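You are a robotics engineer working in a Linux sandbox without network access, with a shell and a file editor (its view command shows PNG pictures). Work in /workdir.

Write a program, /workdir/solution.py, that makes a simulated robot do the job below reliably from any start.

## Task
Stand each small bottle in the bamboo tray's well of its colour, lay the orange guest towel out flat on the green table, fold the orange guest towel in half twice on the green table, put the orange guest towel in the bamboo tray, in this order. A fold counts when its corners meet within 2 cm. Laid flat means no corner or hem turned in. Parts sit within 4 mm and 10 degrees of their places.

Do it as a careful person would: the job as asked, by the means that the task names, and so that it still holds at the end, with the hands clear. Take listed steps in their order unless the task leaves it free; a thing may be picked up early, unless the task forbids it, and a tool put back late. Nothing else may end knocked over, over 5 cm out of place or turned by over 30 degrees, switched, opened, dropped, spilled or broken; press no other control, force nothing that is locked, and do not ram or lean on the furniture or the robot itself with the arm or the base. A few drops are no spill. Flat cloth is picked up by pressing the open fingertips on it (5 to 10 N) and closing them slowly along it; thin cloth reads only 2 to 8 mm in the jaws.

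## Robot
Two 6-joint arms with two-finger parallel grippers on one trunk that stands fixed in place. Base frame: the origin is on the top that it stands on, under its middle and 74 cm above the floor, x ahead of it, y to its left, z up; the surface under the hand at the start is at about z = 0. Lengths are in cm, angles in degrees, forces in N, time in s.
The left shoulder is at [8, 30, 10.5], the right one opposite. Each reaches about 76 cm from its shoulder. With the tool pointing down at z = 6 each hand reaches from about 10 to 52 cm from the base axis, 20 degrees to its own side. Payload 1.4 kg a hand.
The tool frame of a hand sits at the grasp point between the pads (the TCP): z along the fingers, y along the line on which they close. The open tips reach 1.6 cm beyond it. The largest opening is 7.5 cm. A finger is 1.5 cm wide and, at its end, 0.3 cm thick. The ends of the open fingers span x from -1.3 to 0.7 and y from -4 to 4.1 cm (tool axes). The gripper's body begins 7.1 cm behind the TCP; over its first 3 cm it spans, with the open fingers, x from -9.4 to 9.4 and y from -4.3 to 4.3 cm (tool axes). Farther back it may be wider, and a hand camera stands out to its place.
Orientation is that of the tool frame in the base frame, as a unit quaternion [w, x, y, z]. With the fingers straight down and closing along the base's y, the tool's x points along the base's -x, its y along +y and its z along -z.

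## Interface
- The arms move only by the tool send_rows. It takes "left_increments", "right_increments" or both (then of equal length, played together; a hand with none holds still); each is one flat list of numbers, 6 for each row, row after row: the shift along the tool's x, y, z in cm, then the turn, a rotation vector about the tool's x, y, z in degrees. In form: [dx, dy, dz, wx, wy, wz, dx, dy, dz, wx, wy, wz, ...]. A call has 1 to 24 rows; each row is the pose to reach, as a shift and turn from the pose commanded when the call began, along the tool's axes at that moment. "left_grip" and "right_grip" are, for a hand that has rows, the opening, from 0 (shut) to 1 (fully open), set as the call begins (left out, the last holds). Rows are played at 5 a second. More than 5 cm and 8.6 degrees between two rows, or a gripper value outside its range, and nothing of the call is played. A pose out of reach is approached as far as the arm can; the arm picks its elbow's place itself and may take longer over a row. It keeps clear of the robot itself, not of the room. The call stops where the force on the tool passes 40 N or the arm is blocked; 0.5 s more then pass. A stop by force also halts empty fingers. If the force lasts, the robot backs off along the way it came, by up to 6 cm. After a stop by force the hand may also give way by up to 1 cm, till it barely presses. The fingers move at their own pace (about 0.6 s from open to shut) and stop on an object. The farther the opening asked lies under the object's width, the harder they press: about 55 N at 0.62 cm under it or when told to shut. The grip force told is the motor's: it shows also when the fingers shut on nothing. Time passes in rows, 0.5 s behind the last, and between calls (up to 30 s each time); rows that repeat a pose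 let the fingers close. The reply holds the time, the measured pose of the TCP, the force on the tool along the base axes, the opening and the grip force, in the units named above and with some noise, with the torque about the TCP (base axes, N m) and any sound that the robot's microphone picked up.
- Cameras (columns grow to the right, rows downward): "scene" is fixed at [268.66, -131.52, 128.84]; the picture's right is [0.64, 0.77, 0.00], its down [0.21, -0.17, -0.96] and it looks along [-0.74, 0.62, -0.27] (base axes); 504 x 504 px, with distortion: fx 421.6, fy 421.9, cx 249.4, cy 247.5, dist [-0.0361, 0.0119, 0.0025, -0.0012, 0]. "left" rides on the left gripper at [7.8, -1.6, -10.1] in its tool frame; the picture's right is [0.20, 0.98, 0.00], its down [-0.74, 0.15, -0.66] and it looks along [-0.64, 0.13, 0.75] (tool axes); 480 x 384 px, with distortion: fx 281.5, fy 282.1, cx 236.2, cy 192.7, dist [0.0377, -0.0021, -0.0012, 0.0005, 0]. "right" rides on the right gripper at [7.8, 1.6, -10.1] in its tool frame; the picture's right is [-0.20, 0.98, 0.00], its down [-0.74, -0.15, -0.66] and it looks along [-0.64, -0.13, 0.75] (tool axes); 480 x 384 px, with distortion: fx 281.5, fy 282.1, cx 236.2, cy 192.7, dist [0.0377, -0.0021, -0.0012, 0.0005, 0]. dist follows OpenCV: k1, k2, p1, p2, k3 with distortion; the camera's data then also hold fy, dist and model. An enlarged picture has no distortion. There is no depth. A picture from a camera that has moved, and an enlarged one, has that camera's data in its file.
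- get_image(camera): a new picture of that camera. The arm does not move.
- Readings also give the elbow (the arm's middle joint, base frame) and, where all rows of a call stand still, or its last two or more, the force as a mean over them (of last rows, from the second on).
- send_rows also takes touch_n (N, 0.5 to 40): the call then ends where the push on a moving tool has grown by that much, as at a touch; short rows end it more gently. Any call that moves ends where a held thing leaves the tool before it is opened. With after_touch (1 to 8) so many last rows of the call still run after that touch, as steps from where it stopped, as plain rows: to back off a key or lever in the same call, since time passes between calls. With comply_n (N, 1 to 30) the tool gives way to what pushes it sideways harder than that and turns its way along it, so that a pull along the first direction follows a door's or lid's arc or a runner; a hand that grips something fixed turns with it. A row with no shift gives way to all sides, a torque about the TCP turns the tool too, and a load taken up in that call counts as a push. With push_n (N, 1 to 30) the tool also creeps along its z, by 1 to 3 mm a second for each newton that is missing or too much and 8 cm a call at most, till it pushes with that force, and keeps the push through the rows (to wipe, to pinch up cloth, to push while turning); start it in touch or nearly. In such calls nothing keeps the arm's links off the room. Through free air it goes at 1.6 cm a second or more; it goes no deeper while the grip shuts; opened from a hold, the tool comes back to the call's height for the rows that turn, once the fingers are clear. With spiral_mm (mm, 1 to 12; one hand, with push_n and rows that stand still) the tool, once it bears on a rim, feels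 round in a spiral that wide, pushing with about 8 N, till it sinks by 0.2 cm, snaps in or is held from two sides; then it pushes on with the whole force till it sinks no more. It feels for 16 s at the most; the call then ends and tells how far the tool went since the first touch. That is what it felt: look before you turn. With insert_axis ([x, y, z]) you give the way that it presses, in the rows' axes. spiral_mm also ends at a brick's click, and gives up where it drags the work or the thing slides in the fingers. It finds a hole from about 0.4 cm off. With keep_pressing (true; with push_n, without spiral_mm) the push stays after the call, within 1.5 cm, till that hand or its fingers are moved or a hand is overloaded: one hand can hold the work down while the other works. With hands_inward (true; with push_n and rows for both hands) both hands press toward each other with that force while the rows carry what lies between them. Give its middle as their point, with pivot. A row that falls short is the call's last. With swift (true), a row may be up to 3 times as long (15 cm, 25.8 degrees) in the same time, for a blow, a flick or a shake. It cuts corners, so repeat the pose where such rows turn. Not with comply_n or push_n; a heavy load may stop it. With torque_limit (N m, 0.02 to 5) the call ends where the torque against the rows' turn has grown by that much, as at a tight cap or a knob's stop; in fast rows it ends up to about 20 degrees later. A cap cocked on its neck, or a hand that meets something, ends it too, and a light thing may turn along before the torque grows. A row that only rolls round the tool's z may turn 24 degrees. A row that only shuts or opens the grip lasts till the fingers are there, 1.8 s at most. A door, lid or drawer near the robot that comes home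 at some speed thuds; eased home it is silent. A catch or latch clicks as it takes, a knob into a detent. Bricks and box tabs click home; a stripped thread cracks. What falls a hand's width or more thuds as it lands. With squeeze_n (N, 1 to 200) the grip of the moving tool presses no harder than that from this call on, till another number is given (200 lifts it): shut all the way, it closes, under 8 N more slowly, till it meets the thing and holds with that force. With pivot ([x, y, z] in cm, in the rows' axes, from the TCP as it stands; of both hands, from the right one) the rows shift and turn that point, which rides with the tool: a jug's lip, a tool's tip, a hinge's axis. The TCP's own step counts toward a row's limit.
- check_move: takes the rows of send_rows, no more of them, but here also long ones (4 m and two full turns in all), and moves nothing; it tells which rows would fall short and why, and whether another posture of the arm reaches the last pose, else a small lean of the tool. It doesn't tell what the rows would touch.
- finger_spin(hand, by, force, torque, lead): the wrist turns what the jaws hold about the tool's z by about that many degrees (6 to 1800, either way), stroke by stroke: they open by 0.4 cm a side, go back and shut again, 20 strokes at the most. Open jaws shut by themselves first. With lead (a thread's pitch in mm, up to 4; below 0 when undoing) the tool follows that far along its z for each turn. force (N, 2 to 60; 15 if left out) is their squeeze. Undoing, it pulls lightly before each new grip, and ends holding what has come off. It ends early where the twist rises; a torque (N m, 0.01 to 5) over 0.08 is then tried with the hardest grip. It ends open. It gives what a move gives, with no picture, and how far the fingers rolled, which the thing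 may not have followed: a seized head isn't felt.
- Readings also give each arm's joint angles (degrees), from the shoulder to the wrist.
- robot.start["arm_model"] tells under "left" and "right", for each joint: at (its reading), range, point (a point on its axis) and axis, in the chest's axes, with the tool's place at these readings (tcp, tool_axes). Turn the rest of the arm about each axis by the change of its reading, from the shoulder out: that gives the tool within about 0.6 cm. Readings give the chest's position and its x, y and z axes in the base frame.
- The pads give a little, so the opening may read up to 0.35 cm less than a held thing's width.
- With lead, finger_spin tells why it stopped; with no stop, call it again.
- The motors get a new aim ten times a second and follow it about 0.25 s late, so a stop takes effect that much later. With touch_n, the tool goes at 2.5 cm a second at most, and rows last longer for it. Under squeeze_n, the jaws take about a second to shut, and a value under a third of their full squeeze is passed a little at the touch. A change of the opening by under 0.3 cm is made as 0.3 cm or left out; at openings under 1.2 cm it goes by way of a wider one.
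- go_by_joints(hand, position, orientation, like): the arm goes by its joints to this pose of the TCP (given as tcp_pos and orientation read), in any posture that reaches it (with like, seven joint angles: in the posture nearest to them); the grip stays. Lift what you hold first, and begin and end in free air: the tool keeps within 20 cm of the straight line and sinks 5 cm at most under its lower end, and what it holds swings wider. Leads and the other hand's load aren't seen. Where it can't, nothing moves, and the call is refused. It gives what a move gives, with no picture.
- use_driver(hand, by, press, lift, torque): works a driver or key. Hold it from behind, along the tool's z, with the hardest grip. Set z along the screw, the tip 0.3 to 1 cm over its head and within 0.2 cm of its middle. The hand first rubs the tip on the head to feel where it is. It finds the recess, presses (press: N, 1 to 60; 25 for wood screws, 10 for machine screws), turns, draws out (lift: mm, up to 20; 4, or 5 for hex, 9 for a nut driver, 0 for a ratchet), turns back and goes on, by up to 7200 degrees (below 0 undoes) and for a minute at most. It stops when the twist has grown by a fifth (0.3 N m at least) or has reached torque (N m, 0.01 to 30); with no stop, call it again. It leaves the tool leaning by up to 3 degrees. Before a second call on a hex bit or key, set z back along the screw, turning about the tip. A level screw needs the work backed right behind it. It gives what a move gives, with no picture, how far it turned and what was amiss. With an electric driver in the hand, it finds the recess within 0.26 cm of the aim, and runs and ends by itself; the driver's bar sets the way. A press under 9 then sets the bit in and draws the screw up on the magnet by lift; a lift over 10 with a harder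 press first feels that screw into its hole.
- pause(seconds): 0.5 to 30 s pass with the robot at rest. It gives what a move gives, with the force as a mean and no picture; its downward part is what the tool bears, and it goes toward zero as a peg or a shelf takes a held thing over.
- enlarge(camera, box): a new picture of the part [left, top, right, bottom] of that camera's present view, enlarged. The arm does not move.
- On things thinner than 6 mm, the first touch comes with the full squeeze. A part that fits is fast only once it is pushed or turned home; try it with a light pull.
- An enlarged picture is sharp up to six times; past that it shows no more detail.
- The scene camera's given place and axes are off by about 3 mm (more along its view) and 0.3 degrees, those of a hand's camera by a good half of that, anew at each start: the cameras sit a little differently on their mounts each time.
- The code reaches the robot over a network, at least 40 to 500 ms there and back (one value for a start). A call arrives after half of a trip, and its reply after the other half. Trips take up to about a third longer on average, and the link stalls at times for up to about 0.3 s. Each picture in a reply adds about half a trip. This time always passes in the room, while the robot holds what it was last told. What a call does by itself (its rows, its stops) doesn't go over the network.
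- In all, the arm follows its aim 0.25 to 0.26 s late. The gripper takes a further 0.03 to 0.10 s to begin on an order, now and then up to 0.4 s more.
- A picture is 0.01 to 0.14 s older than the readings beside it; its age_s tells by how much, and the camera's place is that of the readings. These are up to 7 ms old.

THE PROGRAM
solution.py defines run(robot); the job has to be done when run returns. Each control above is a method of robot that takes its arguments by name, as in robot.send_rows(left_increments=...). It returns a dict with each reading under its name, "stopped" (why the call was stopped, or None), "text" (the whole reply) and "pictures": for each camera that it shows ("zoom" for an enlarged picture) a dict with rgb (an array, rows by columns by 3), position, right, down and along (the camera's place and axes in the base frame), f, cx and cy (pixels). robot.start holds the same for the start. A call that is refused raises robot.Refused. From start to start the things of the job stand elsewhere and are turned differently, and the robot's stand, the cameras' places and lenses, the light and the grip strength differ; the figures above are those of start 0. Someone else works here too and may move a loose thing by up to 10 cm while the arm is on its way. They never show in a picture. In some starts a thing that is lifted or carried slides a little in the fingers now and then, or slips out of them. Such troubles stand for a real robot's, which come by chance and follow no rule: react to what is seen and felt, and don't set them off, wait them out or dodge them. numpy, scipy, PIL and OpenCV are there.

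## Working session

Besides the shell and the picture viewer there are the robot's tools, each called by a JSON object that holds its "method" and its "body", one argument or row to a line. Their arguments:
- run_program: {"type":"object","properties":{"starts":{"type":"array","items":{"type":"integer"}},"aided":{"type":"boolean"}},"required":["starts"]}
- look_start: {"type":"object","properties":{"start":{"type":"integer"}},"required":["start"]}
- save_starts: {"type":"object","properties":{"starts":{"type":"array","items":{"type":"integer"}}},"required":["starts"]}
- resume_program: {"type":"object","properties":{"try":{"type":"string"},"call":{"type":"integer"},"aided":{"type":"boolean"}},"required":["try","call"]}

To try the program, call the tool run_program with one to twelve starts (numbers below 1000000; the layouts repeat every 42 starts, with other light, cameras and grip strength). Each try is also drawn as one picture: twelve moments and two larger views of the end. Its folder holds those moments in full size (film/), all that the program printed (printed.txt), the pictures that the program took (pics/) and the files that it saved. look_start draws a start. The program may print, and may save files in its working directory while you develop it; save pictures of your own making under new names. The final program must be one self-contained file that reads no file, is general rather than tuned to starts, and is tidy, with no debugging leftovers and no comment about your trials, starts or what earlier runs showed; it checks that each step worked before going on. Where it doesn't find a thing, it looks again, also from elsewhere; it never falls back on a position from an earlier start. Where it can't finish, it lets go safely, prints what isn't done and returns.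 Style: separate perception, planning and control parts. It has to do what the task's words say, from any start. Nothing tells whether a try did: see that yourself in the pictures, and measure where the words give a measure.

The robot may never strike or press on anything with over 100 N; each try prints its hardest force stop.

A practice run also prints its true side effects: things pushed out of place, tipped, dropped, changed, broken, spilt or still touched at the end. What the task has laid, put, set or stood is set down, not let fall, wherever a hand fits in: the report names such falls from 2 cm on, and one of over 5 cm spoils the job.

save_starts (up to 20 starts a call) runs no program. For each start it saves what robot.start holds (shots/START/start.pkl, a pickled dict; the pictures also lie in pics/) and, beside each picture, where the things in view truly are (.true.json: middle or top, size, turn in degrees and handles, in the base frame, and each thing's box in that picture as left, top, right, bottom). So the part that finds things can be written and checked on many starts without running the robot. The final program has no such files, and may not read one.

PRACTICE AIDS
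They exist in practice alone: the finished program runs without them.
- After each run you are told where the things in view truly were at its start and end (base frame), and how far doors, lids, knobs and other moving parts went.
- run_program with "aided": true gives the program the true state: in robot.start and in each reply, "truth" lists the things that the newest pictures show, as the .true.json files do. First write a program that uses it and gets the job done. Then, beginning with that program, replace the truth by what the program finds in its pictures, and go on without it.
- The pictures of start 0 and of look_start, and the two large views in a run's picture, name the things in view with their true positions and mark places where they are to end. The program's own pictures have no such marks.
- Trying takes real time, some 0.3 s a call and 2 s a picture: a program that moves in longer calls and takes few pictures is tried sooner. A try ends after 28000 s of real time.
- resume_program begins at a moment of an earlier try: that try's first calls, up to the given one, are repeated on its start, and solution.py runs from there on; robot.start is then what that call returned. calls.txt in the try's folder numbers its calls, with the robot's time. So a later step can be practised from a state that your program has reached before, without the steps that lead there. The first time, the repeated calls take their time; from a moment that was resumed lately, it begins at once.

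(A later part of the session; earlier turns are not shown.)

```bash
cd /workdir; cat src/00*.py src/10_geometry.py src/20_perception.py
```

```text
"""Stands the bottles in their wells, spreads the towel, folds it twice and puts it in the tray.

Lengths are in cm, angles in degrees, forces in N. The parts are: geometry, perception,
planning, control and the job itself.
"""
import itertools
from dataclasses import dataclass
from typing import Callable

import cv2
import numpy as np
from scipy import ndimage
from scipy.optimize import least_squares
from scipy.sparse import csr_matrix
from scipy.sparse.csgraph import dijkstra
from scipy.spatial.transform import Rotation

HANDS = ("left", "right")
SIDE = {"left": 1, "right": -1}
OTHER = {"left": "right", "right": "left"}
UP = np.array([0.0, 0.0, 1.0])

BOTTLE_RADIUS, BOTTLE_HEIGHT, CAP_RADIUS = 1.4, 7.8, 1.1
LABEL_FOOT, LABEL_TOP = 2.6, 4.45
GREY_TRAY_FLOOR = 0.4
TRAY_LENGTH, TRAY_WIDTH, TRAY_TOP, TRAY_FLOOR = 33.6, 21.0, 2.6, 0.6
WELL_RADIUS, RING_RADIUS, WELL_PITCH, WELL_ROW_OFFSET = 1.52, 2.0, 4.1, 14.0
BED_OFFSET = 2.7
TOWEL_WIDTH, TOWEL_LENGTH = 28.0, 44.0


class Setback(Exception):
    """A step did not work out; the caller may look again and retry."""


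# ======================================================================================
# Geometry: rotations, the arms' kinematics and clearances
# ======================================================================================

FINGERS_DOWN = np.diag([-1.0, 1.0, -1.0])
JOINT_LOW = np.array([-148.0, -88.0, 22.0, -88.0, -88.0, -118.0])
JOINT_HIGH = np.array([148.0, 118.0, 175.0, 88.0, 88.0, 118.0])
HOME = np.array([0.0, 24.9, 72.7, 82.3, 0.0, 0.0])
JOINT_SOFTNESS = np.array([0.0, 0.07, 0.06, 0.2, 0.3, 0.0])
ERROR_SPREAD = np.array([0.7, 0.6, 0.6, 3, 2, 4] + [0.12] * 3 + [0.2] * 3 + [0.2] * 3 + [0.4])
SHOULDER_OFFSET, UPPER_ARM, WRIST_DROP = 2.0, 26.4, 7.4
FOREARM = np.array([24.5, 0.0, 6.0])
WRIST_TO_TCP = np.array([-4.4, 0.0, -16.62])
TIP_REACH, FULL_OPENING = 1.6, 7.5


def turn(axis, degrees):
    """Rotation matrices about the x, y or z axis (0, 1, 2) for any array of angles."""
    angle = np.radians(degrees)
    i, j = (axis + 1) % 3, (axis + 2) % 3
    matrix = np.zeros(np.shape(angle) + (3, 3))
    matrix[..., axis, axis] = 1
    matrix[..., i, i] = matrix[..., j, j] = np.cos(angle)
    matrix[..., j, i] = np.sin(angle)
    matrix[..., i, j] = -np.sin(angle)
    return matrix


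def to_rotvec(matrix):
    return Rotation.from_matrix(matrix).as_rotvec(degrees=True)


def from_rotvec(degrees):
    return Rotation.from_rotvec(degrees, degrees=True).as_matrix()


def norm(vectors):
    return np.linalg.norm(vectors, axis=-1)


def unit(vectors):
    return vectors / np.maximum(norm(vectors), 1e-9)[..., None]


def heading(vector):
    return np.degrees(np.arctan2(vector[..., 1], vector[..., 0]))


def direction(degrees):
    return np.stack([np.cos(np.radians(degrees)), np.sin(np.radians(degrees))], -1)


def across(vector):
    """The plane vector turned a quarter turn to the left."""
    return np.stack([-vector[..., 1], vector[..., 0]], -1)


def wrap(degrees):
    return (degrees + 180) % 360 - 180


def at_height(points, z):
    points = np.asarray(points, float)[..., :2]
    return np.concatenate([points, np.broadcast_to(z, points.shape[:-1])[..., None]], -1)


def resampled(path, count):
    marks = np.linspace(0, len(path) - 1, count)
    return np.column_stack([np.interp(marks, np.arange(len(path)), values) for values in np.transpose(path)])


def evenly_spaced(line, count):
    lengths = np.concatenate([[0], np.cumsum(norm(np.diff(line, axis=0)) + 1e-9)])
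    return np.column_stack([np.interp(np.linspace(0, lengths[-1], count), lengths, values) for values in line.T])


def tool_axes(yaw, lean=0.0):
    """Tool orientation with level jaws; the camera looks, and the fingers lean, toward yaw."""
    return turn(2, yaw) @ turn(1, -np.asarray(lean, float)) @ FINGERS_DOWN


def tool_reading(readings, hand):
    w, x, y, z = readings[hand + "_orientation"]
    return np.array(readings[hand + "_tcp_pos"], float), Rotation.from_quat([x, y, z, w]).as_matrix()


def picture_axes(picture):
    left, _, right = np.linalg.svd(np.column_stack([picture["right"], picture["down"], picture["along"]]))
    return left @ right


@dataclass
class Block:
    """An upright obstacle on the table, given by its height and the level distance from it."""
    height: float
    side_distance: Callable

    def distance(self, points):
        beside, above = self.side_distance(points), points[..., 2] - self.height
        return np.hypot(np.maximum(beside, 0), np.maximum(above, 0)) + np.minimum(np.maximum(beside, above), 0)

    def without(self, other, margin):
        """This block, less what lies within a margin of another."""
        return Block(self.height, lambda points: np.maximum(self.side_distance(points), margin - other.side_distance(points)))


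@dataclass
class Bottle:
    """The middle of a bottle's foot and its axis: in the base frame, or in that of the hand that holds it."""
    foot: np.ndarray
    axis: np.ndarray

    def point(self, height):
        return self.foot + np.multiply.outer(height, self.axis)

    @property
    def cap(self):
        return self.point(BOTTLE_HEIGHT)

    @property
    def stands(self):
        return self.axis[2] > 0.95

    def block(self):
        spine = self.point(np.linspace(0, BOTTLE_HEIGHT, 1 if self.stands else 7))[:, :2]
        height = self.cap[2] if self.stands else max(self.foot[2], self.cap[2]) + BOTTLE_RADIUS
        return Block(height, lambda points: norm(points[..., None, :2] - spine).min(axis=-1) - BOTTLE_RADIUS)


def bottle_under(cap):
    return Bottle(cap - BOTTLE_HEIGHT * UP, UP)


MAST = np.array([[0, 0, 1, 7.0]] + [[-0.16 * z, 0, z, 4.0] for z in range(6, 60, 5)] + [[-9, 0, 63, 7.0]])


def sphere_gap(first, second):
    """Least gap between two sets of spheres (x, y, z, radius), for each leading index."""
    first, second = first[..., :, None, :], second[..., None, :, :]
    return (norm(first[..., :3] - second[..., :3]) - first[..., 3] - second[..., 3]).min(axis=(-2, -1))


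class Arm:
    """One arm's kinematics. Joints: swing, shoulder, elbow, wrist pitch, wrist lean, roll.

    The true angles differ from the motors' readings by offsets and by a sag under gravity, which
    the readings make up for in the home posture only, and the camera sits a little off its
    stated place. The calibration estimates these errors.
    """

    def __init__(self, hand, start):
        self.hand = hand
        self.side = SIDE[hand]
        self.base = np.array([6.0, 30.0 * self.side, 10.5])
        self.set_errors(np.zeros(len(ERROR_SPREAD)))
        place, axes = tool_reading(start, hand)
        picture = start["pictures"][hand]
        self.camera_place = (picture["position"] - place) @ axes
        self.camera_axes = axes.T @ picture_axes(picture)

    def set_errors(self, errors):
        """Takes the errors in units of ERROR_SPREAD."""
        self.errors = errors
        self.offsets, shift, self.mount_shift, self.mount_turn, sag = np.split(errors * ERROR_SPREAD, [6, 9, 12, 15])
        self.softness = JOINT_SOFTNESS * (1 + sag)
        self.shift = shift + self.read_pose(HOME)[0] - self.read_pose(HOME + self.deflection(HOME))[0]

    def deflection(self, joints):
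        """True angles less readings."""
        upper, fore, hand = np.moveaxis(np.radians(np.cumsum(joints[..., 1:4], -1) - [0, 90, 180]), -1, 0)
        wrist = -1.5 * np.sin(hand)
        elbow = wrist + 5.3 * np.cos(fore) + 1.5 * np.sin(fore)
        lean = -0.7 * np.sin(np.radians(joints[..., 4])) * np.cos(hand)
        torques = np.stack([0 * hand, elbow + 8.8 * np.sin(upper), elbow, wrist, lean, 0 * hand], -1)
        return self.offsets + self.softness * torques

    def true_links(self, joints):
        return [(place + self.shift, axes) for place, axes in self.links(joints + self.deflection(joints))]

    def links(self, angles):
        """Places and orientations along the arm, from the shoulder to the TCP."""
        angles = np.asarray(angles, float)
        swing = turn(2, angles[..., 0])
        upper = swing @ turn(1, angles[..., 1])
        fore = upper @ turn(1, angles[..., 2] - 90)
        wrist = fore @ turn(1, angles[..., 3] - 90)
        hand = wrist @ turn(0, angles[..., 4]) @ turn(2, angles[..., 5])
        shoulder = self.base + SHOULDER_OFFSET * swing[..., 0]
        elbow = shoulder + UPPER_ARM * upper[..., 2]
        pitch = elbow + fore @ FOREARM
        centre = pitch - WRIST_DROP * wrist[..., 2]
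        return [(shoulder, upper), (elbow, fore), (centre, wrist), (centre + hand @ WRIST_TO_TCP, hand @ FINGERS_DOWN)]

    def read_pose(self, joints):
        """The TCP's pose as the robot reckons it."""
        return self.links(joints)[-1]

    def pose(self, joints):
        """The TCP's true pose at these joint readings."""
        return self.true_links(joints)[-1]

    def camera(self, joints):
        place, axes = self.pose(joints)
        return (place + axes @ (self.camera_place + self.mount_shift),
                axes @ from_rotvec(self.mount_turn) @ self.camera_axes)

    def picture_joints(self, picture):
        axes = picture_axes(picture) @ self.camera_axes.T
        return self.read_joints(picture["position"] - axes @ self.camera_place, axes)

    def read_joints(self, place, axes):
        """Inverse of read_pose; out of reach, the elbow comes out beyond its range."""
        hand = axes @ FINGERS_DOWN
        centre = place - hand @ WRIST_TO_TCP - self.base
        swing = heading(centre)
        local = turn(2, -swing) @ hand
        pitch = np.arctan2(local[..., 0, 2], local[..., 2, 2])
        lean = -np.arcsin(np.clip(local[..., 1, 2], -1, 1))
        roll = np.arctan2(local[..., 1, 0], local[..., 1, 1])
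        out = norm(centre[..., :2]) - SHOULDER_OFFSET + WRIST_DROP * np.sin(pitch)
        up = centre[..., 2] + WRIST_DROP * np.cos(pitch)
        fore = norm(FOREARM)
        cosine = (out ** 2 + up ** 2 - UPPER_ARM ** 2 - fore ** 2) / (2 * UPPER_ARM * fore)
        bend = np.arccos(np.clip(cosine, -1, 1))
        shoulder = np.arctan2(out, up) - np.arctan2(fore * np.sin(bend), UPPER_ARM + fore * np.cos(bend))
        elbow = bend + np.arctan2(FOREARM[2], FOREARM[0]) - np.maximum(cosine - 1, 0)
        rest = np.stack([shoulder, elbow, pitch + np.pi - shoulder - elbow, lean, roll], -1)
        return np.concatenate([swing[..., None], np.degrees(rest)], -1)

    def solve(self, place, axes):
        """Joint readings at which the TCP truly has this pose."""
        angles = self.read_joints(place - self.shift, axes)
        return angles - self.deflection(angles - self.offsets)

    def reach(self, place, axes):
        """Like solve, but the fingers lean away from the shoulder as far as the joints need."""
        place = np.asarray(place, float)
        outward = turn(2, heading(place - self.base))
        leans = turn(1, -np.arange(0.0, 120.0)).reshape((-1,) + (1,) * (place.ndim - 1) + (3, 3))
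        joints = self.solve(place, outward @ leans @ np.swapaxes(outward, -1, -2) @ axes)
        least = np.minimum(self.joint_margin(joints), 2).argmax(axis=0)
        return np.take_along_axis(joints, least[None, ..., None], 0)[0]

    @staticmethod
    def joint_margin(joints):
        return np.minimum(joints - JOINT_LOW, JOINT_HIGH - joints).min(axis=-1)

    def spheres(self, joints, opening=FULL_OPENING, load=()):
        """Spheres covering the arm's links, its wrist and its hand with a load (tool frame)."""
        shoulder, elbow, wrist, tool = self.true_links(joints)
        jaw = opening / 2
        fingers = [[x, sign * (jaw + y), z, radius] for sign in (-1, 1) for x, y, z, radius in (
            (-0.2, 0.1, 1.0, 0.6), (-0.6, 0.4, -0.8, 1.0), (-1.4, 0.7, -3.2, 1.8),
            (-4.6, 0.3, -4.6, 1.6), (-8.0, 0.0, -5.4, 1.5))]
        body = [[-4.4, 0, -9.0, 4.8], [-4.4, 0, -13.0, 3.3], [3.0, -self.side, -11.0, 1.0], [*self.camera_place, 2.2]]

        def carried(frame, local):
            local = np.array(local, float)
            centres = frame[0][..., None, :] + local[:, :3] @ np.swapaxes(frame[1], -1, -2)
            return at_radius(centres, local[:, 3])

        post = carried(shoulder, [[0, 0, z, 4.3 if z == 0 else 3.5] for z in (0, 5, 10, 15, 20, 26)])
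        foot = np.array([[0, 0, 4.0, 5.4], [0, 6.5, 0, 5.6], [0, -6.5, 0, 5.6]]) + [*self.base[:2], 0, 0]
        foot = np.broadcast_to(foot, post.shape[:-2] + foot.shape)
        fore = carried(elbow, [[x, 0, 6, 3.5] for x in (0, 6, 12, 18)] + [[*FOREARM, 4.0]])
        motors = carried(wrist, [[0, 0, 1.5, 3.8], [5.5, 0, 0, 3.8]])
        return np.concatenate([foot, post, fore], -2), motors, carried(tool, fingers + body + list(load))

    def all_spheres(self, joints, opening=FULL_OPENING):
        return np.concatenate(self.spheres(joints, opening), -2)

    def clearance(self, joints, blocks=(), neighbour=None, opening=FULL_OPENING, load=(), floor=0.0):
        """Least gap to the arm itself, the mast, the other arm's spheres, blocks and a floor."""
        links, motors, hand = self.spheres(joints, opening, load)
        front = np.concatenate([motors, hand], -2)
        moving = np.concatenate([links[..., 5:, :], front], -2)
        gaps = [sphere_gap(hand, links), sphere_gap(motors, links[..., :9, :]), sphere_gap(moving, MAST),
                (front[..., 2] - front[..., 3]).min(-1) - floor,
                ((self.links(joints)[2][0] - self.base)[..., :2] * direction(joints[..., 0])).sum(-1) - 4]
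        if neighbour is not None:
            gaps.append(sphere_gap(moving, neighbour) - 1.0)
        gaps += [(block.distance(front) - front[..., 3]).min(-1) for block in blocks]
        return np.min(gaps, axis=0)


def at_radius(centres, radii):
    return np.concatenate([centres, np.broadcast_to(radii, centres.shape[:-1])[..., None]], -1)



# ======================================================================================
# Perception: pictures, bottles, wells and the calibration from them
# ======================================================================================

LOG_CHANNELS = np.array([[1 / 3, -0.5, 1.0], [1 / 3, 1.0, 0.0], [1 / 3, -0.5, -1.0]], np.float32)
TABLE_SHADE = np.array([-0.5, 0.185, 0.075])
COLOURS = {"yellow": (33, 68, 0.56), "green": (92, 150, 0.46), "blue": (200, 245, 0.38),
           "purple": (255, 305, 0.36), "pink": (310, 360, 0.18)}
SHADES = {**COLOURS, "table": (66, 150, 0.12, 0.4, 0.3), "towel": (4, 31, 0.45), "bamboo": (31, 52, 0.3),
          "label": (-1, 70, -1, 0.25, 0.55), "ground": (60, 170, 0.1, 0.7, 0.12)}
PICTURE_SIZE = np.array([480, 384])


def to_hsv(image):
    return cv2.cvtColor(image, cv2.COLOR_RGB2HSV).transpose(2, 0, 1)


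def shade_mask(hsv, hue_low, hue_high, least_saturation, most_saturation=1.1, least_value=0.15):
    hue, saturation, value = hsv
    return ((hue > hue_low) & (hue < hue_high) & (saturation > least_saturation)
            & (saturation < most_saturation) & (value > least_value))


class Camera:
    """A hand's camera; it keeps the white balance that it finds from the table's colour."""

    def __init__(self, arm, picture):
        self.arm = arm
        self.lens = np.array([[picture["f"], 0, picture["cx"]], [0, picture["fy"], picture["cy"]], [0, 0, 1.0]])
        self.distortion = np.array(picture["dist"], float)
        self.table = TABLE_SHADE

    def balanced(self, rgb):
        """The picture with its brightness, warmth and strength of colour set by the table's."""
        logs = np.log((rgb.astype(np.float32) + 3) / 258) @ LOG_CHANNELS
        light, green, warm = np.moveaxis(cv2.blur(logs, (5, 5)), -1, 0)
        table = (light > -1.2) & (green > 0.075) & (green < 0.33) & (np.abs(warm - TABLE_SHADE[2]) < 0.27)
        if table.mean() > 0.04:
            self.table = np.median(logs[table], axis=0)
        strength = np.clip(TABLE_SHADE[1] / self.table[1], 0.75, 1.8)
        logs = (logs - self.table) * [1, strength, strength] + TABLE_SHADE
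        return np.exp(logs @ np.linalg.inv(LOG_CHANNELS)).astype(np.float32)

    def project(self, pose, points):
        local = (np.asarray(points, float) - pose[0]) @ pose[1]
        x, y = np.moveaxis(local[..., :2] / np.maximum(local[..., 2:], 1e-3), -1, 0)
        k1, k2, p1, p2, k3 = self.distortion
        square = np.minimum(x * x + y * y, 2.0)
        radial = 1 + square * (k1 + square * (k2 + square * k3))
        bent = np.stack([x * radial + 2 * p1 * x * y + p2 * (square + 2 * x * x),
                         y * radial + 2 * p2 * x * y + p1 * (square + 2 * y * y)], -1)
        bent[(local[..., 2] < 1) | (square >= 2.0)] = 9.0
        return bent * np.diag(self.lens)[:2] + self.lens[:2, 2]


class View:
    """One picture; its pose follows the arm's calibration as that improves."""

    def __init__(self, camera, picture):
        self.camera = camera
        self.joints = camera.arm.picture_joints(picture)
        self.image = camera.balanced(picture["rgb"])
        self.hsv = to_hsv(cv2.GaussianBlur(self.image, (0, 0), 0.7))

    @property
    def pose(self):
        return self.camera.arm.camera(self.joints)

    def mask(self, shade):
        mask = shade_mask(self.hsv, *SHADES[shade])
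        if shade in ("yellow", "bamboo"):
            mask &= (self.hsv[0] + 45 * self.hsv[1] > 74) == (shade == "yellow")
        return mask.astype(np.float32)

    def project(self, points):
        return self.camera.project(self.pose, points)

    def on_plane(self, pixels, z):
        place, axes = self.pose
        flat = cv2.undistortPoints(np.array(pixels, float).reshape(-1, 1, 2), self.camera.lens, self.camera.distortion)
        rays = np.column_stack([flat[:, 0], np.ones(len(flat))]) @ axes.T
        points = place + rays * (z - place[2]) / np.minimum(rays[:, 2:], -1e-3)
        return points.reshape(np.shape(pixels)[:-1] + (3,))

    def sample(self, layer, points):
        """The layer's values where these points appear; zero outside the picture."""
        pixels = self.project(points).astype(np.float32)
        rows = pixels.reshape(len(pixels), -1, 2)
        return cv2.remap(layer, rows[..., 0], rows[..., 1], cv2.INTER_LINEAR).reshape(pixels.shape[:-1] + layer.shape[2:])

    def patches(self, shade, z, least_pixels=12):
        """Where the patches of a shade lie on a level plane, within the arms' reach."""
        joined = cv2.dilate(self.mask(shade).astype(np.uint8), np.ones((5, 5), np.uint8))
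        count, labels, _, centres = cv2.connectedComponentsWithStats(joined)
        sizes = np.bincount(labels.ravel(), self.mask(shade).ravel(), count)
        places = [self.on_plane(centres[i], z) for i in np.argsort(-sizes)[:4] if sizes[i] >= least_pixels]
        return [place for place in places if 0 < place[0] < 70 and abs(place[1]) < 75]


def plane_grid(centre, reach, step, z):
    ticks = np.arange(-reach, reach + step / 2, step)
    return at_height(np.stack(np.meshgrid(centre[0] + ticks, centre[1] + ticks, indexing="ij"), -1), z)


def disc_kernel(inner, outer, step):
    ticks = np.arange(-round(outer / step), round(outer / step) + 1) * step
    radii = np.hypot(*np.meshgrid(ticks, ticks))
    kernel = ((radii >= inner) & (radii <= outer)).astype(np.float32)
    return kernel / kernel.sum()


def fit_circle(view, centre, radius, usable=None, rays=48):
    """Moves a level circle onto the edge near it; gives its centre and the share of it that fits."""
    spokes = at_height(direction(np.arange(rays) * 360 / rays), 0)
    model = np.column_stack([spokes[:, :2], np.ones(rays)])
    growth, index = 0.0, np.arange(rays)
    for reach in (0.3, 0.24, 0.22):
        ticks = np.linspace(-reach, reach, 25)
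        profile = view.sample(view.image, centre + spokes[:, None] * (radius + growth + ticks)[:, None])
        slope = norm(ndimage.gaussian_filter1d(profile, 1.5, axis=1, order=1))
        peak = slope[:, 1:-1].argmax(axis=1) + 1
        before, top, after = (slope[index, peak + k] for k in (-1, 0, 1))
        between = np.clip(0.5 * (before - after) / np.minimum(before - 2 * top + after, -1e-9), -1, 1)
        misses = ticks[peak] + between * (ticks[1] - ticks[0])
        valid = (top >= before) & (top >= after) & (profile.max(axis=2).min(axis=1) > 0.02)
        if usable is not None:
            valid &= usable(centre, spokes)
        change = np.zeros(3)
        for tolerance in (reach, 0.12, 0.06, 0.05):
            weights = valid * np.minimum(top / (np.median(top) + 1e-9), 1) / (1 + ((misses - model @ change) / tolerance) ** 2)
            change = np.linalg.solve(model.T @ (model * weights[:, None]) + np.diag([0.01, 0.01, 2.0]),
                                     model.T @ (weights * misses) - [0, 0, 2.0 * growth])
        centre, growth = centre + [change[0], change[1], 0], growth + change[2]
    return centre, np.mean(valid & (np.abs(misses - model @ change) < 0.07))


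def find_cap(view, colour, z, near=None, reach=6.0):
    """The centre of the cap of a standing bottle, whose top is at this height, or None."""
    mask = view.mask(colour)
    brightness = mask * view.hsv[2]
    spokes = at_height(direction(np.arange(0, 360, 15)), 0)
    found = []
    for centre in view.patches(colour, z, 40) if near is None else [near]:
        grid = plane_grid(centre, reach, 0.1, z)
        places = grid[cv2.filter2D(view.sample(mask, grid), -1, disc_kernel(0, 0.9, 0.1)) > 0.93][:30000]
        if len(places):
            inner, outer = (view.sample(brightness, places[:, None] + spokes * (CAP_RADIUS + by)) for by in (-0.17, 0.17))
            away = spokes[:, :2] @ ((places - view.pose[0])[:, :2] / (view.pose[0][2] - z)).T
            clear_behind = 1 - (view.sample(mask, places[:, None] + spokes * 1.5) * np.clip(away.T * 4 - 0.8, 0, 1)).mean(axis=1) * 4
            scores = np.clip((inner - outer) / inner.mean(axis=1)[:, None] / 0.15, -1, 1).mean(axis=1) + clear_behind + inner.mean(axis=1)
            found.append((scores.max(), places[scores.argmax()]))
    if not found:
        return None
    centre, share = fit_circle(view, max(found, key=lambda entry: entry[0])[1], CAP_RADIUS)
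    rim = view.sample(view.hsv[2], centre + spokes * (CAP_RADIUS + 0.4))
    return centre if share > 0.6 and rim.min() > 0 else None


def find_well(view, colour, near=None, reach=4.0, least_share=0.7):
    """The centre of the mouth of the well with a ring of this colour, or None."""
    mask = view.mask(colour)
    found = []
    for centre in view.patches(colour, TRAY_TOP) if near is None else [near]:
        grid = plane_grid(centre, reach + RING_RADIUS, 0.1, TRAY_TOP)
        seen = view.sample(mask, grid)
        scores = (cv2.filter2D(seen, -1, disc_kernel(WELL_RADIUS + 0.1, RING_RADIUS - 0.1, 0.1), borderType=0)
                  - cv2.filter2D(seen, -1, disc_kernel(0, WELL_RADIUS - 0.2, 0.1), borderType=0))
        found.append((scores.max(), grid.reshape(-1, 3)[scores.argmax()]))
    score, centre = max(found, key=lambda entry: entry[0], default=(0, None))
    if score < 0.35:
        return None

    def open_rim(centre, spokes):
        return ((view.sample(mask, centre + spokes * (WELL_RADIUS + 0.25)) > 0.2)
                & (view.sample(mask, centre + spokes * (WELL_RADIUS - 0.3)) < 0.5))

    centre, share = fit_circle(view, centre, WELL_RADIUS, open_rim)
    return centre if share > least_share else None


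def measure_slide(before, after, held):
    """How far a held bottle has slid down between two views, by its label; None if it has also tilted."""
    arm = before.camera.arm
    facing = unit(arm.camera_place - held.axis * (arm.camera_place @ held.axis))
    surface = BOTTLE_RADIUS * direction(np.arange(-45, 46, 5)) @ [facing, np.cross(held.axis, facing)]
    step, highest = 0.05, LABEL_TOP + 0.8

    def unwrapped(view, top, bottom):
        place, axes = arm.pose(view.joints)
        points = place + (held.point(np.arange(top, bottom, -step))[:, None] + surface) @ axes.T
        return cv2.GaussianBlur(view.sample(view.image.min(axis=2), points), (0, 0), 1.5)

    scores = cv2.matchTemplate(unwrapped(after, highest + 0.5, -1.5), unwrapped(before, highest, LABEL_FOOT - 0.4),
                               cv2.TM_CCOEFF_NORMED)[:, 0]
    return scores.argmax() * step - 0.5 if scores.max() > 0.6 else None


def triangulate(origins, targets):
    """The point nearest to the lines of sight, and its distance from each."""
    rays = unit(targets - origins)
    squash = np.eye(3) - rays[:, :, None] * rays[:, None]
    point = np.linalg.lstsq(squash.sum(axis=0), np.einsum("nij,nj->i", squash, origins), rcond=None)[0]
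    return point, norm(np.einsum("nij,nj->ni", squash, point - origins))


def find_standing_bottle(views, colour, near):
    """The bottle near a place, if several views agree on a cap at the height of one that stands."""
    cap, reach = at_height(near, BOTTLE_HEIGHT + GREY_TRAY_FLOOR), 10.0
    for _ in range(2):
        seen = [(view.pose[0], find_cap(view, colour, cap[2], cap, reach)) for view in views]
        seen = np.array([pair for pair in seen if pair[1] is not None])
        if len(seen) < 2:
            return None
        cap, misses = triangulate(seen[:, 0], seen[:, 1])
        while misses.max() > 0.35 and len(seen) > 2:
            seen = np.delete(seen, misses.argmax(), axis=0)
            cap, misses = triangulate(seen[:, 0], seen[:, 1])
        levels = np.array([0.0, GREY_TRAY_FLOOR, TRAY_FLOOR, TRAY_TOP]) + BOTTLE_HEIGHT
        level = levels[np.abs(levels - cap[2]).argmin()]
        if misses.max() > 0.35 or abs(level - cap[2]) > 1.0:
            return None
        cap, reach = at_height(cap, level), 2.5
    return bottle_under(cap)


def find_lying_bottle(views, colour, near):
    """The bottle near a place, matched by its coloured head and its label as they look from above."""
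    step, height = 0.2, BOTTLE_RADIUS + 0.5
    grid = plane_grid(near, 12, step, height)
    heads, labels = (np.mean([view.sample(view.mask(shade), grid) for view in views], axis=0) for shade in (colour, "label"))
    offsets = plane_grid((0, 0), 5, step, 0)[..., :2]
    found = []
    for yaw in range(0, 360, 4):
        length, side = offsets @ direction(yaw) + BOTTLE_HEIGHT / 2, np.abs(offsets @ across(direction(yaw)))
        within = side < np.where(length > 6.2, CAP_RADIUS, BOTTLE_RADIUS)
        foot, label, head = (within & (length > low) & (length < high)
                             for low, high in itertools.pairwise((0, LABEL_FOOT, LABEL_TOP, BOTTLE_HEIGHT)))
        kernel = np.where(head, 1.0, np.where(foot, 0.2, -0.5)) / head.sum()
        scores = cv2.filter2D(heads, -1, kernel, borderType=0) + cv2.filter2D(labels, -1, 0.4 * label / label.sum(), borderType=0)
        axis = at_height(direction(yaw), 0)
        found.append((scores.max(), Bottle(grid.reshape(-1, 3)[scores.argmax()] - axis * BOTTLE_HEIGHT / 2, axis)))
    score, bottle = max(found, key=lambda entry: entry[0])
    return bottle if score > 0.55 else None


@dataclass
class Sighting:
    view: View
    name: tuple
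    pixel: np.ndarray
    height: float

    def place(self):
        return self.view.on_plane(self.pixel, self.height)


def sight_landmarks(view):
    """The wells and the caps of the bottles in the grey tray that this view shows."""
    places = {}
    for colour in COLOURS:
        places["well", colour] = find_well(view, colour)
        places["cap", colour] = find_cap(view, colour, GREY_TRAY_FLOOR + BOTTLE_HEIGHT)
    return [Sighting(view, name, view.project(place), place[2]) for name, place in places.items() if place is not None]


def agreed_places(sightings):
    """For each landmark, the place that lies nearest to all its sightings."""
    places = {}
    for name in {sighting.name for sighting in sightings}:
        seen = np.array([sighting.place() for sighting in sightings if sighting.name == name])
        places[name] = seen[np.minimum(norm(seen[:, None] - seen), 8).sum(axis=1).argmin()]
    return places


def calibrate(arms, sightings):
    """Fits joint offsets, camera mounts and landmarks; gives the landmarks and each miss in pixels."""
    guess = agreed_places(sightings)
    names = sorted(guess)
    which = np.array([names.index(sighting.name) for sighting in sightings])
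    heights = np.array([guess[name][2] for name in names])
    unknowns = len(ERROR_SPREAD) * len(arms)
    groups = []
    for arm in arms:
        own = [i for i, sighting in enumerate(sightings) if sighting.view.camera.arm is arm]
        if own:
            groups.append((sightings[own[0]].view.camera, own, np.array([sightings[i].view.joints for i in own])))
    pixels = np.array([sighting.pixel for sighting in sightings])

    def landmarks(values):
        return at_height(values[unknowns:].reshape(-1, 2), heights)

    def misses(values):
        for arm, errors in zip(arms, values[:unknowns].reshape(len(arms), -1)):
            arm.set_errors(errors)
        shown = np.zeros_like(pixels)
        for camera, own, joints in groups:
            place, axes = camera.arm.camera(joints)
            shown[own] = camera.project((place[:, None], axes), landmarks(values)[which[own], None])[:, 0]
        return shown - pixels

    values = np.concatenate([arm.errors for arm in arms] + [guess[name][:2] for name in names])
    for tolerance in (40.0, 15.0, 5.0, 2.0, 1.2, 1.2):
        weights = 0.8 / max(tolerance / 4, 1) / np.sqrt(1 + (norm(misses(values)) / tolerance) ** 2)
        values = least_squares(lambda tried: np.concatenate([(misses(tried) * weights[:, None]).ravel(),
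                                                             tried[:unknowns]]), values, max_nfev=8).x
    return dict(zip(names, landmarks(values))), norm(misses(values))cat: 'src/00*.py': No such file or directory
```

```bash
cd /workdir; cat src/22_map.py src/24_outline.py src/30_planning.py src/34_plan_towel.py src/40_control.py
```

```text
MAP_STEP, MAP_ORIGIN = 0.5, np.array([-6.0, -84.0])
MAP_CELLS = at_height(MAP_ORIGIN + np.moveaxis(np.indices((150, 345)), 0, -1) * MAP_STEP, 0)


def round_kernel(radius):
    return cv2.getStructuringElement(cv2.MORPH_ELLIPSE, (2 * radius + 1, 2 * radius + 1))


def closed(mask, radius):
    return cv2.morphologyEx(mask.astype(np.uint8), cv2.MORPH_CLOSE, round_kernel(radius)) > 0


def opened(mask, radius):
    return cv2.morphologyEx(mask.astype(np.uint8), cv2.MORPH_OPEN, round_kernel(radius)) > 0


def largest_part(mask):
    labels, count = ndimage.label(mask)
    return labels == 1 + np.bincount(labels.ravel())[1:].argmax() if count else mask


def distance_from(mask, step=MAP_STEP):
    """A function that gives the level distance of points from the marked cells; negative inside."""
    field = np.full(mask.shape, 99.0)
    if mask.any():
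        field = (ndimage.distance_transform_edt(~mask) - ndimage.distance_transform_edt(mask) + mask - 0.5) * step

    def lookup(points):
        cells = (np.asarray(points)[..., :2] - MAP_ORIGIN) / step
        return ndimage.map_coordinates(field, cells.reshape(-1, 2).T, order=1, mode="nearest").reshape(cells.shape[:-1])

    return lookup


class TableMap:
    """The table from above: what is bare, what the towel covers and where other things stand."""

    def __init__(self, views):
        bare = np.zeros(MAP_CELLS.shape[:2], bool)
        towel, bamboo = np.zeros((2,) + bare.shape)
        for view in views:
            rays = view.pose[0] - MAP_CELLS
            steep = rays[..., 2] / norm(rays) > 0.45
            bare |= steep & (view.sample(view.mask("table"), MAP_CELLS) > 0.9)
            towel += steep * view.sample(view.mask("towel"), MAP_CELLS)
            bamboo += steep * view.sample(view.mask("bamboo"), MAP_CELLS)
        self.towel = largest_part(opened((towel > 0.5 + bamboo) & ~bare, 2))
        free = closed(opened(closed(bare | self.towel, 2), 4), 2)
        top = np.zeros(free.shape, np.uint8)
        cv2.fillConvexPoly(top, cv2.convexHull(cv2.findNonZero(free.astype(np.uint8))), 1)
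        self.room = distance_from(~free)
        self.inside = distance_from(top == 0)
        self.clutter = Block(TRAY_TOP, distance_from(opened((top > 0) & ~free, 2)))
        self.heap = Block(7.0, distance_from(self.towel))


class Tray:
    """The bamboo tray, placed by its row of wells; `along` points from the wells to the bed."""

    def __init__(self, wells, views):
        self.wells = dict(wells)
        places = np.array(list(wells.values()))[:, :2]
        middle = places.mean(axis=0)
        sides = np.outer([1, -1], across(np.linalg.svd(places - middle)[2][0]))
        probes = at_height(middle + sides[:, None] * np.arange(5, 25)[:, None], TRAY_FLOOR)
        self.along = sides[sum(view.sample(view.mask("bamboo"), probes).sum(axis=1) for view in views).argmax()]
        self.centre = middle + WELL_ROW_OFFSET * self.along
        self.bed = self.centre + BED_OFFSET * self.along
        self.block = Block(TRAY_TOP, self.side_distance)

    def local(self, points):
        return (points[..., :2] - self.centre) @ np.column_stack([self.along, across(self.along)])

    def side_distance(self, points):
        beyond = np.abs(self.local(points)) - [TRAY_LENGTH / 2, TRAY_WIDTH / 2]
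        return norm(np.maximum(beyond, 0)) + np.minimum(beyond.max(axis=-1), 0)


def looks_bare(view, spot):
    points = plane_grid(spot, 2.5, 0.5, 0)
    return view.sample(view.mask("towel") + view.mask("bamboo") / 5, points).mean() < 0.08


def fit_plane_move(pairs):
    """The turn and shift on which most (before, after) pairs of points agree, as a function, or None."""
    def fitted(before, after):
        before, after = before @ [1, 1j], after @ [1, 1j]
        twist = np.exp(1j * np.angle(np.sum((after - after.mean()) * np.conj(before - before.mean()))))

        def move(points):
            moved = (points[..., :2] @ [1, 1j] - before.mean()) * twist + after.mean()
            return np.stack([moved.real, moved.imag], -1)

        return move

    votes = [norm(fitted(*np.stack(two, 1))(pairs[:, 0]) - pairs[:, 1]) < 0.5
             for two in itertools.combinations(pairs, 2) if norm(two[0][0] - two[1][0]) > 6]
    agreed = pairs[max(votes, key=np.sum, default=np.zeros(len(pairs), bool))]
    return fitted(agreed[:, 0], agreed[:, 1]) if len(agreed) > 3 else None


FINE_STEP = 0.2
FINE_CELLS = MAP_ORIGIN + np.moveaxis(np.indices((375, 841)), 0, -1) * FINE_STEP


@dataclass
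class Corner:
    """A corner of the outline: its edges' directions, how far they run straight, and how unlike the cloth's own it is."""
    tip: np.ndarray
    edges: np.ndarray
    runs: np.ndarray
    doubt: float


def fit_line(points):
    """A point on the line, its direction from the first point to the last, and the points' scatter."""
    middle = points.mean(axis=0)
    _, spreads, axes = np.linalg.svd(points - middle, full_matrices=False)
    return middle, axes[0] * np.sign(axes[0] @ (points[-1] - points[0])), spreads[1] / np.sqrt(len(points))


def straight_run(points):
    """How far a line of points stays near its chord."""
    offsets = points - points[0]
    for end in range(len(points) - 1, 0, -2):
        if np.abs(offsets[:end] @ across(unit(offsets[end]))).max() < 0.5 + end * FINE_STEP / 40:
            return norm(offsets[end])
    return 0.0


class Outline:
    """The towel's shape from above: what some view shows as cloth and none as the table or the tray."""

    def __init__(self, views, table, z=0.3):
        self.views = views
        cells = at_height(FINE_CELLS, z)
        cloth = np.max([view.sample(view.mask("towel"), cells) for view in views], axis=0) > 0.5
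        ground = np.max([view.sample(view.mask("ground") + view.mask("bamboo"), cells) for view in views], axis=0) > 0.5
        self.mask = ndimage.binary_fill_holes(largest_part(opened(cloth & ~ground & (table.inside(cells) > -2), 1)))
        self.area = self.mask.sum() * FINE_STEP ** 2
        if self.area < 40:
            raise Setback("the towel is not to be seen")
        self.outside = distance_from(self.mask, FINE_STEP)
        self.from_ground = distance_from(ground, FINE_STEP)
        border = max(cv2.findContours(self.mask.astype(np.uint8), cv2.RETR_EXTERNAL, cv2.CHAIN_APPROX_NONE)[0], key=len)
        border = ndimage.gaussian_filter1d(MAP_ORIGIN + border[:, 0, ::-1] * FINE_STEP, 1.0, axis=0, mode="wrap")
        self.border = evenly_spaced(border, int(norm(np.diff(border, axis=0)).sum() / FINE_STEP))
        self.corners = sorted(self.find_corners(), key=lambda corner: corner.doubt)

    def find_corners(self, span=15):
        before, after = np.roll(self.border, span, axis=0), np.roll(self.border, -span, axis=0)
        pointedness = (unit(before - self.border) * unit(after - self.border)).sum(axis=1)
        peaks = pointedness == ndimage.maximum_filter1d(pointedness, span + 2, mode="wrap")
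        for index in np.flatnonzero(peaks & (pointedness > -0.72) & (self.outside((before + after) / 2) < 0)):
            sides = [self.border[(index + sign * np.arange(260)) % len(self.border)] for sign in (-1, 1)]
            middles, edges, scatters = map(np.array, zip(*(fit_line(side[4:22]) for side in sides)))
            apex = middles[0] + edges[0] * np.linalg.lstsq(edges.T, middles[1] - middles[0], rcond=None)[0][0]
            bluntness = norm(apex - self.border[index])
            unseen = np.mean([self.from_ground(side[:22]) > 0.7 for side in sides])
            doubt = abs(np.degrees(np.arcsin(edges[0] @ edges[1]))) / 12 + max(bluntness - 0.3, 0) / 0.3 + scatters.sum() / 0.15 + 4 * unseen
            yield Corner(apex if bluntness < 0.7 else self.border[index], edges, np.array([straight_run(side) for side in sides]), doubt)

# ======================================================================================
# Planning: where to look from and how to get there
# ======================================================================================

TRAVEL_FLOOR, TRAVEL_GAP, HOVER = 9.0, 2.0, 13.0
PARKED = np.array([0.0, -5.0, 95.0, 80.0, 0.0, 0.0])
LOADED_SHOULDER = -25.0
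JOINT_COST = np.array([1.5, 1.5, 1.2, 1.0, 1.0, 0.7])


def nearest_hand(place):
    return "left" if place[1] > 0 else "right"


def joint_distance(first, second):
    return norm((first - second) * JOINT_COST)


def plan_travel(start, goal, clearance, random):
    """A joint path that keeps clear; near its ends the gap may be as small as it is there."""
    ends = np.array([start, goal])
    end_gaps = clearance(ends)

    def is_clear(joints):
        needed = np.minimum((end_gaps - 0.3 + 0.03 * joint_distance(joints[:, None], ends)).min(axis=1), TRAVEL_GAP)
        return clearance(joints) >= needed

    share = random.uniform(size=(400, 2, 1))
    nodes = start + share[:, 0] * (goal - start)
    nodes[:, 1:4] += share[:, 1] * (PARKED - nodes)[:, 1:4]
    nodes = np.clip(nodes + random.normal(size=(400, 6)) * np.linspace(2, 40, 400)[:, None], JOINT_LOW + 3, JOINT_HIGH - 3)
    nodes = np.vstack([ends, nodes[is_clear(nodes)][::2]])
    costs = joint_distance(nodes[:, None], nodes) + 5
    for _ in range(1500):
        previous = dijkstra(costs, indices=1, return_predecessors=True)[1]
        if previous[0] < 0:
            break
        route = [0]
        while route[-1] != 1:
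            route.append(previous[route[-1]])
        legs = [np.linspace(nodes[a], nodes[b], 3 + int(costs[a, b] / 4)) for a, b in zip(route, route[1:])]
        blocked = [(a, b) for a, b, leg in zip(route, route[1:], legs) if not is_clear(leg).all()]
        if not blocked:
            return np.vstack(legs)
        for a, b in blocked:
            costs[a, b] = costs[b, a] = np.inf
    raise Setback("no clear way for the arm")


def view_candidates(arm, targets, distances, steepness, clearance, random, count=30000):
    """Postures that aim the camera at the targets from above, at least `steepness` degrees steep."""
    targets = np.atleast_2d(targets)
    low, high = random.uniform(size=(2, count, 1)) ** 2 * 0.5
    aims = targets.mean(axis=0) + (low + high) * (targets[random.integers(len(targets), size=count)] - targets.mean(axis=0))
    slants = np.degrees(np.arccos(random.uniform(np.sin(np.radians(steepness)), 1, count)))
    sight = turn(2, random.uniform(0, 360, count)) @ turn(1, 180 - slants) @ turn(2, random.uniform(0, 360, count))
    places = aims - sight[..., 2] * random.uniform(*distances, (count, 1))
    cameras = sight @ turn(1, random.uniform(-25, 25, count)) @ turn(0, random.uniform(-26, 12, count))
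    axes = cameras @ arm.camera_axes.T
    joints = arm.solve(places - axes @ arm.camera_place, axes)
    joints = joints[(arm.joint_margin(joints) > 5) & (joints[:, 1] > LOADED_SHOULDER)][:2500]
    return joints[clearance(joints) > TRAVEL_GAP][:900]


def visibility(camera, joints, targets, opening=FULL_OPENING, hiding=None):
    """For each posture and target: is it inside the picture, with no finger or sphere before it?"""
    arm = camera.arm
    places, axes = arm.camera(joints)
    pixels = camera.project((places[:, None], axes), targets)
    shown = ((pixels > 14) & (pixels < [PICTURE_SIZE[0] - 14, 285])).all(axis=-1)
    spheres = arm.spheres(joints, opening)[2][:, :10]
    if hiding is not None:
        spheres = np.concatenate([spheres, np.broadcast_to(hiding, (len(joints),) + hiding.shape)], axis=1)
    rays, centres = targets - places[:, None], spheres[..., :3] - places[:, None]
    along = unit(rays) @ np.swapaxes(centres, 1, 2)
    hidden = (norm(centres)[:, None] ** 2 - along ** 2 < (spheres[:, None, :, 3] + 0.25) ** 2) & (along > 0)
    return shown & ~(hidden & (along < norm(rays)[..., None])).any(axis=-1)


def sharpness(arm, joints, targets):
    """For each posture and target, how finely the table shows there; 1 is straight down from 30 cm."""
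    rays = arm.camera(joints)[0][:, None] - targets
    return 30 * rays[..., 2] / norm(rays) ** 2


def diverse(joints, count, start):
    """Postures that differ from each other as much as possible, in a short order."""
    chosen = [int(joint_distance(joints, start).argmin())]
    while len(chosen) < min(count, len(joints)):
        chosen.append(int(norm((joints[:, None] - joints[chosen]) / joints.std(axis=0)).min(axis=1).argmax()))
    tour = [chosen.pop(0)]
    while chosen:
        tour.append(chosen.pop(int(joint_distance(joints[chosen], joints[tour[-1]]).argmin())))
    return joints[tour]


PINCH_OPENING, PINCH_PUSH = 4.5, 7.0


@dataclass
class Site:
    """A place on the table with a heading."""
    centre: np.ndarray
    yaw: float

    def point(self, ahead, left, z=0.0):
        along = direction(self.yaw)
        return at_height(self.centre + np.multiply.outer(ahead, along) + np.multiply.outer(left, across(along)), z)

    def local(self, points):
        along = direction(self.yaw)
        return (points[..., :2] - self.centre) @ np.column_stack([along, across(along)])


def plan_site(arms, table):
    """The place for the flat towel, its length pointing away from the robot: bare, and in both hands' reach."""
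    centres = np.mgrid[26:42:0.5, -32:32:0.5].reshape(2, -1).T
    rim = evenly_spaced(np.array([[1, 1], [1, -1], [-1, -1], [-1, 1], [1, 1]]) * [TOWEL_LENGTH / 2, TOWEL_WIDTH / 2], 100)
    found = []
    for yaw in range(-30, 31, 3):
        frame = Site(np.zeros(2), yaw)
        room = table.room(centres[:, None] + frame.point(*rim.T)[:, :2]).min(axis=1)
        costs = 6 * np.maximum(1.5 - room, 0) + 1.5 * np.maximum(3.5 - room, 0) + abs(yaw) / 12
        for arm in arms:
            far, near = (centres + frame.point(end * (TOWEL_LENGTH / 2 - 1.5), arm.side * 12)[:2] for end in (1, -1))
            costs += np.maximum(norm(far - arm.base[:2]) - 48, 0) ** 2 / 30 + np.maximum(17 - norm(near - arm.base[:2]), 0)
            costs += np.maximum(15 - norm(near), 0)
        found.append((costs.min(), Site(centres[costs.argmin()], yaw)))
    return min(found, key=lambda entry: entry[0])[1]


def plan_pinch(arm, outline, tip, yaw, yaw_weight, clearance):
    """The posture, with both fingertips on the cloth, that pinches it nearest to a tip and about at this yaw."""
    spots = plane_grid(tip, 7, 0.2, 0).reshape(-1, 3)[:, :2]
    pads = np.array([[ahead, side * (PINCH_OPENING / 2 + 0.15)] for ahead in (-0.6, 0.6) for side in (-1, 1)])
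    options = []
    for turned in range(-180, 180, 10):
        along = direction(yaw + turned)
        margins = -outline.outside(spots[:, None] + pads @ [along, across(along)]).max(axis=1)
        misses = norm(spots - tip[:2]) + 20 * np.maximum(0.55 - margins, 0)
        for lean in range(0, 40, 4):
            options.append([*spots[misses.argmin()] - 0.3 * along, yaw + turned, lean,
                            4 * misses.min() + yaw_weight * abs(turned) + lean / 4])
    options = np.array(options)
    axes = tool_axes(options[:, 2], options[:, 3])
    return best_posture(arm, at_height(options, 0.3) - TIP_REACH * axes[..., 2], axes, clearance, options[:, 4])


def plan_sweep(arm, joints, waypoints):
    """The joint path straight through (place, yaw, lean) waypoints; the hand turns within its roll's range."""
    place, axes = arm.pose(joints)
    twist = joints[5]
    tilt = to_rotvec(turn(2, -heading(place - arm.base)) @ axes @ tool_axes(twist).T)
    keys = [[*place, twist, *tilt]]
    for goal, yaw, lean in waypoints:
        twist = keys[-1][3] if yaw is None else np.clip(wrap(yaw - heading(goal - arm.base)), -105, 105)
        keys.append([*goal, twist, *(keys[-1][4:] if lean is None else to_rotvec(tool_axes(twist, lean) @ tool_axes(twist).T))])
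    keys = resampled(np.array(keys), 24 * len(waypoints) + 1)
    return arm.reach(keys[:, :3], turn(2, heading(keys[:, :3] - arm.base)) @ from_rotvec(keys[:, 4:]) @ tool_axes(keys[:, 3]))


def plan_room(arm, joints, tip, clearance, count=3000):
    """A posture with the TCP about where it is, and the wrist far from above a tip."""
    random, place = np.random.default_rng(0), arm.pose(joints)[0]
    axes = turn(2, random.uniform(0, 360, count)) @ turn(1, random.uniform(0, 45, count)) @ tool_axes(random.uniform(0, 360, count))
    tries = arm.solve(np.tile(place, (count, 1)), axes)
    tries = np.vstack([joints, tries[Arm.joint_margin(tries) > 5]])
    tries = tries[(clearance(np.linspace(joints, tries, 4)[1:]) > min(1.0, clearance(joints) - 0.1)).all(axis=0)]
    front = np.concatenate(arm.spheres(tries, 0.5)[1:], axis=1)
    gaps = (norm(front[..., :2] - tip) - front[..., 3]).min(axis=1)
    return tries[(np.minimum(gaps, 15) - joint_distance(tries, joints) / 60).argmax()]

# ======================================================================================
# Control: paths played as rows, touching, gripping
# ======================================================================================

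ROW_TURN, ROWS_PER_CALL = 7.2, 24
FAST, SLOW = 4.0, 1.5


class Motion:
    """Drives the arms in true poses, through their calibrated models."""

    def __init__(self, robot):
        self.robot = robot
        self.readings = robot.start
        self.arms = {hand: Arm(hand, robot.start) for hand in HANDS}

    def joints(self, hand):
        return self.arms[hand].read_joints(*tool_reading(self.readings, hand))

    def pose(self, hand):
        return self.arms[hand].pose(self.joints(hand))

    def width(self, hand):
        return self.readings[hand + "_width"]

    def force(self, hand):
        return np.array(self.readings.get(hand + "_mean force") or self.readings[hand + "_wrist_force"])

    def play(self, rows, grips=None, **options):
        """Plays up to 24 rows of joints a hand, from where the hands are; False if it was stopped."""
        for hand, joints in rows.items():
            origin, frame = tool_reading(self.readings, hand)
            places, axes = self.arms[hand].read_pose(joints)
            steps = np.hstack([(places - origin) @ frame, to_rotvec(frame.T @ axes)])
            options[hand + "_increments"] = steps.ravel().tolist()
        for hand, opening in (grips or {}).items():
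            options[hand + "_grip"] = float(np.clip(opening / FULL_OPENING, 0, 1))
        try:
            self.readings = self.robot.send_rows(**options)
        except self.robot.Refused as refusal:
            raise Setback(f"a move was refused: {refusal}") from None
        return not self.readings["stopped"]

    def follow(self, paths, pace=FAST, grips=None, **options):
        """Follows finely sampled joint paths together, at `pace` cm a row at most."""
        paths = {hand: resampled(path, 6 * len(path)) for hand, path in paths.items()}
        efforts = []
        for hand, path in paths.items():
            places, axes = self.arms[hand].read_pose(path)
            turns = norm(to_rotvec(np.swapaxes(axes[:-1], -1, -2) @ axes[1:]))
            efforts.append(np.maximum(norm(np.diff(places, axis=0)) / pace, turns / ROW_TURN))
        progress = np.concatenate([[0], np.cumsum(np.max(efforts, axis=0) + 1e-9)])
        calls = int(np.ceil(progress[-1] / (ROWS_PER_CALL - 2)))
        count = int(np.ceil(progress[-1] / calls)) + 2
        speeds = np.minimum(np.minimum(np.arange(1, count + 1), np.arange(count, 0, -1)), 3)
        for call in range(calls):
            marks = (call + np.cumsum(speeds) / speeds.sum()) * progress[-1] / calls
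            rows = {}
            for hand, path in paths.items():
                rows[hand] = np.column_stack([np.interp(marks, progress, joint) for joint in path.T])
                rows[hand] += np.linspace(1, 0, count + 1)[1:, None] ** 2 * (self.joints(hand) - [
                    np.interp(call * progress[-1] / calls, progress, joint) for joint in path.T])
            if not self.play(rows, grips, **options):
                return False
        return True

    def line(self, hand, waypoints):
        """The joint path straight through (place, axes) waypoints; axes of None are kept."""
        place, axes = self.pose(hand)
        share = np.linspace(0, 1, 25)[1:, None]
        places, frames = [place[None]], [axes[None]]
        for goal, goal_axes in waypoints:
            goal_axes = axes if goal_axes is None else goal_axes
            places.append(place + share * (goal - place))
            frames.append(axes @ from_rotvec(share * to_rotvec(axes.T @ goal_axes)))
            place, axes = goal, goal_axes
        return self.arms[hand].reach(np.concatenate(places), np.concatenate(frames))

    def glide(self, waypoints, pace=FAST, grips=None, **options):
        return self.follow({hand: self.line(hand, way) for hand, way in waypoints.items()}, pace, grips, **options)

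    def shift(self, shifts, pace=SLOW, grips=None, **options):
        return self.glide({hand: [(self.pose(hand)[0] + by, None)] for hand, by in shifts.items()},
                          pace, grips, **options)

    def hold_still(self, hands, rows=3, grips=None, **options):
        return self.play({hand: np.tile(self.joints(hand), (rows, 1)) for hand in hands}, grips, **options)

    def set_jaws(self, grips, rows=3, **options):
        return self.hold_still(grips, rows, grips, **options)

    def settle(self, hand, place, axes, within=0.07):
        """Creeps up on a pose until the readings agree with it or something resists; gives the miss."""
        for _ in range(4):
            if norm(self.pose(hand)[0] - place) < within or norm(self.force(hand)) > 7:
                break
            self.glide({hand: [(place, axes)]}, SLOW)
        return norm(self.pose(hand)[0] - place)
```

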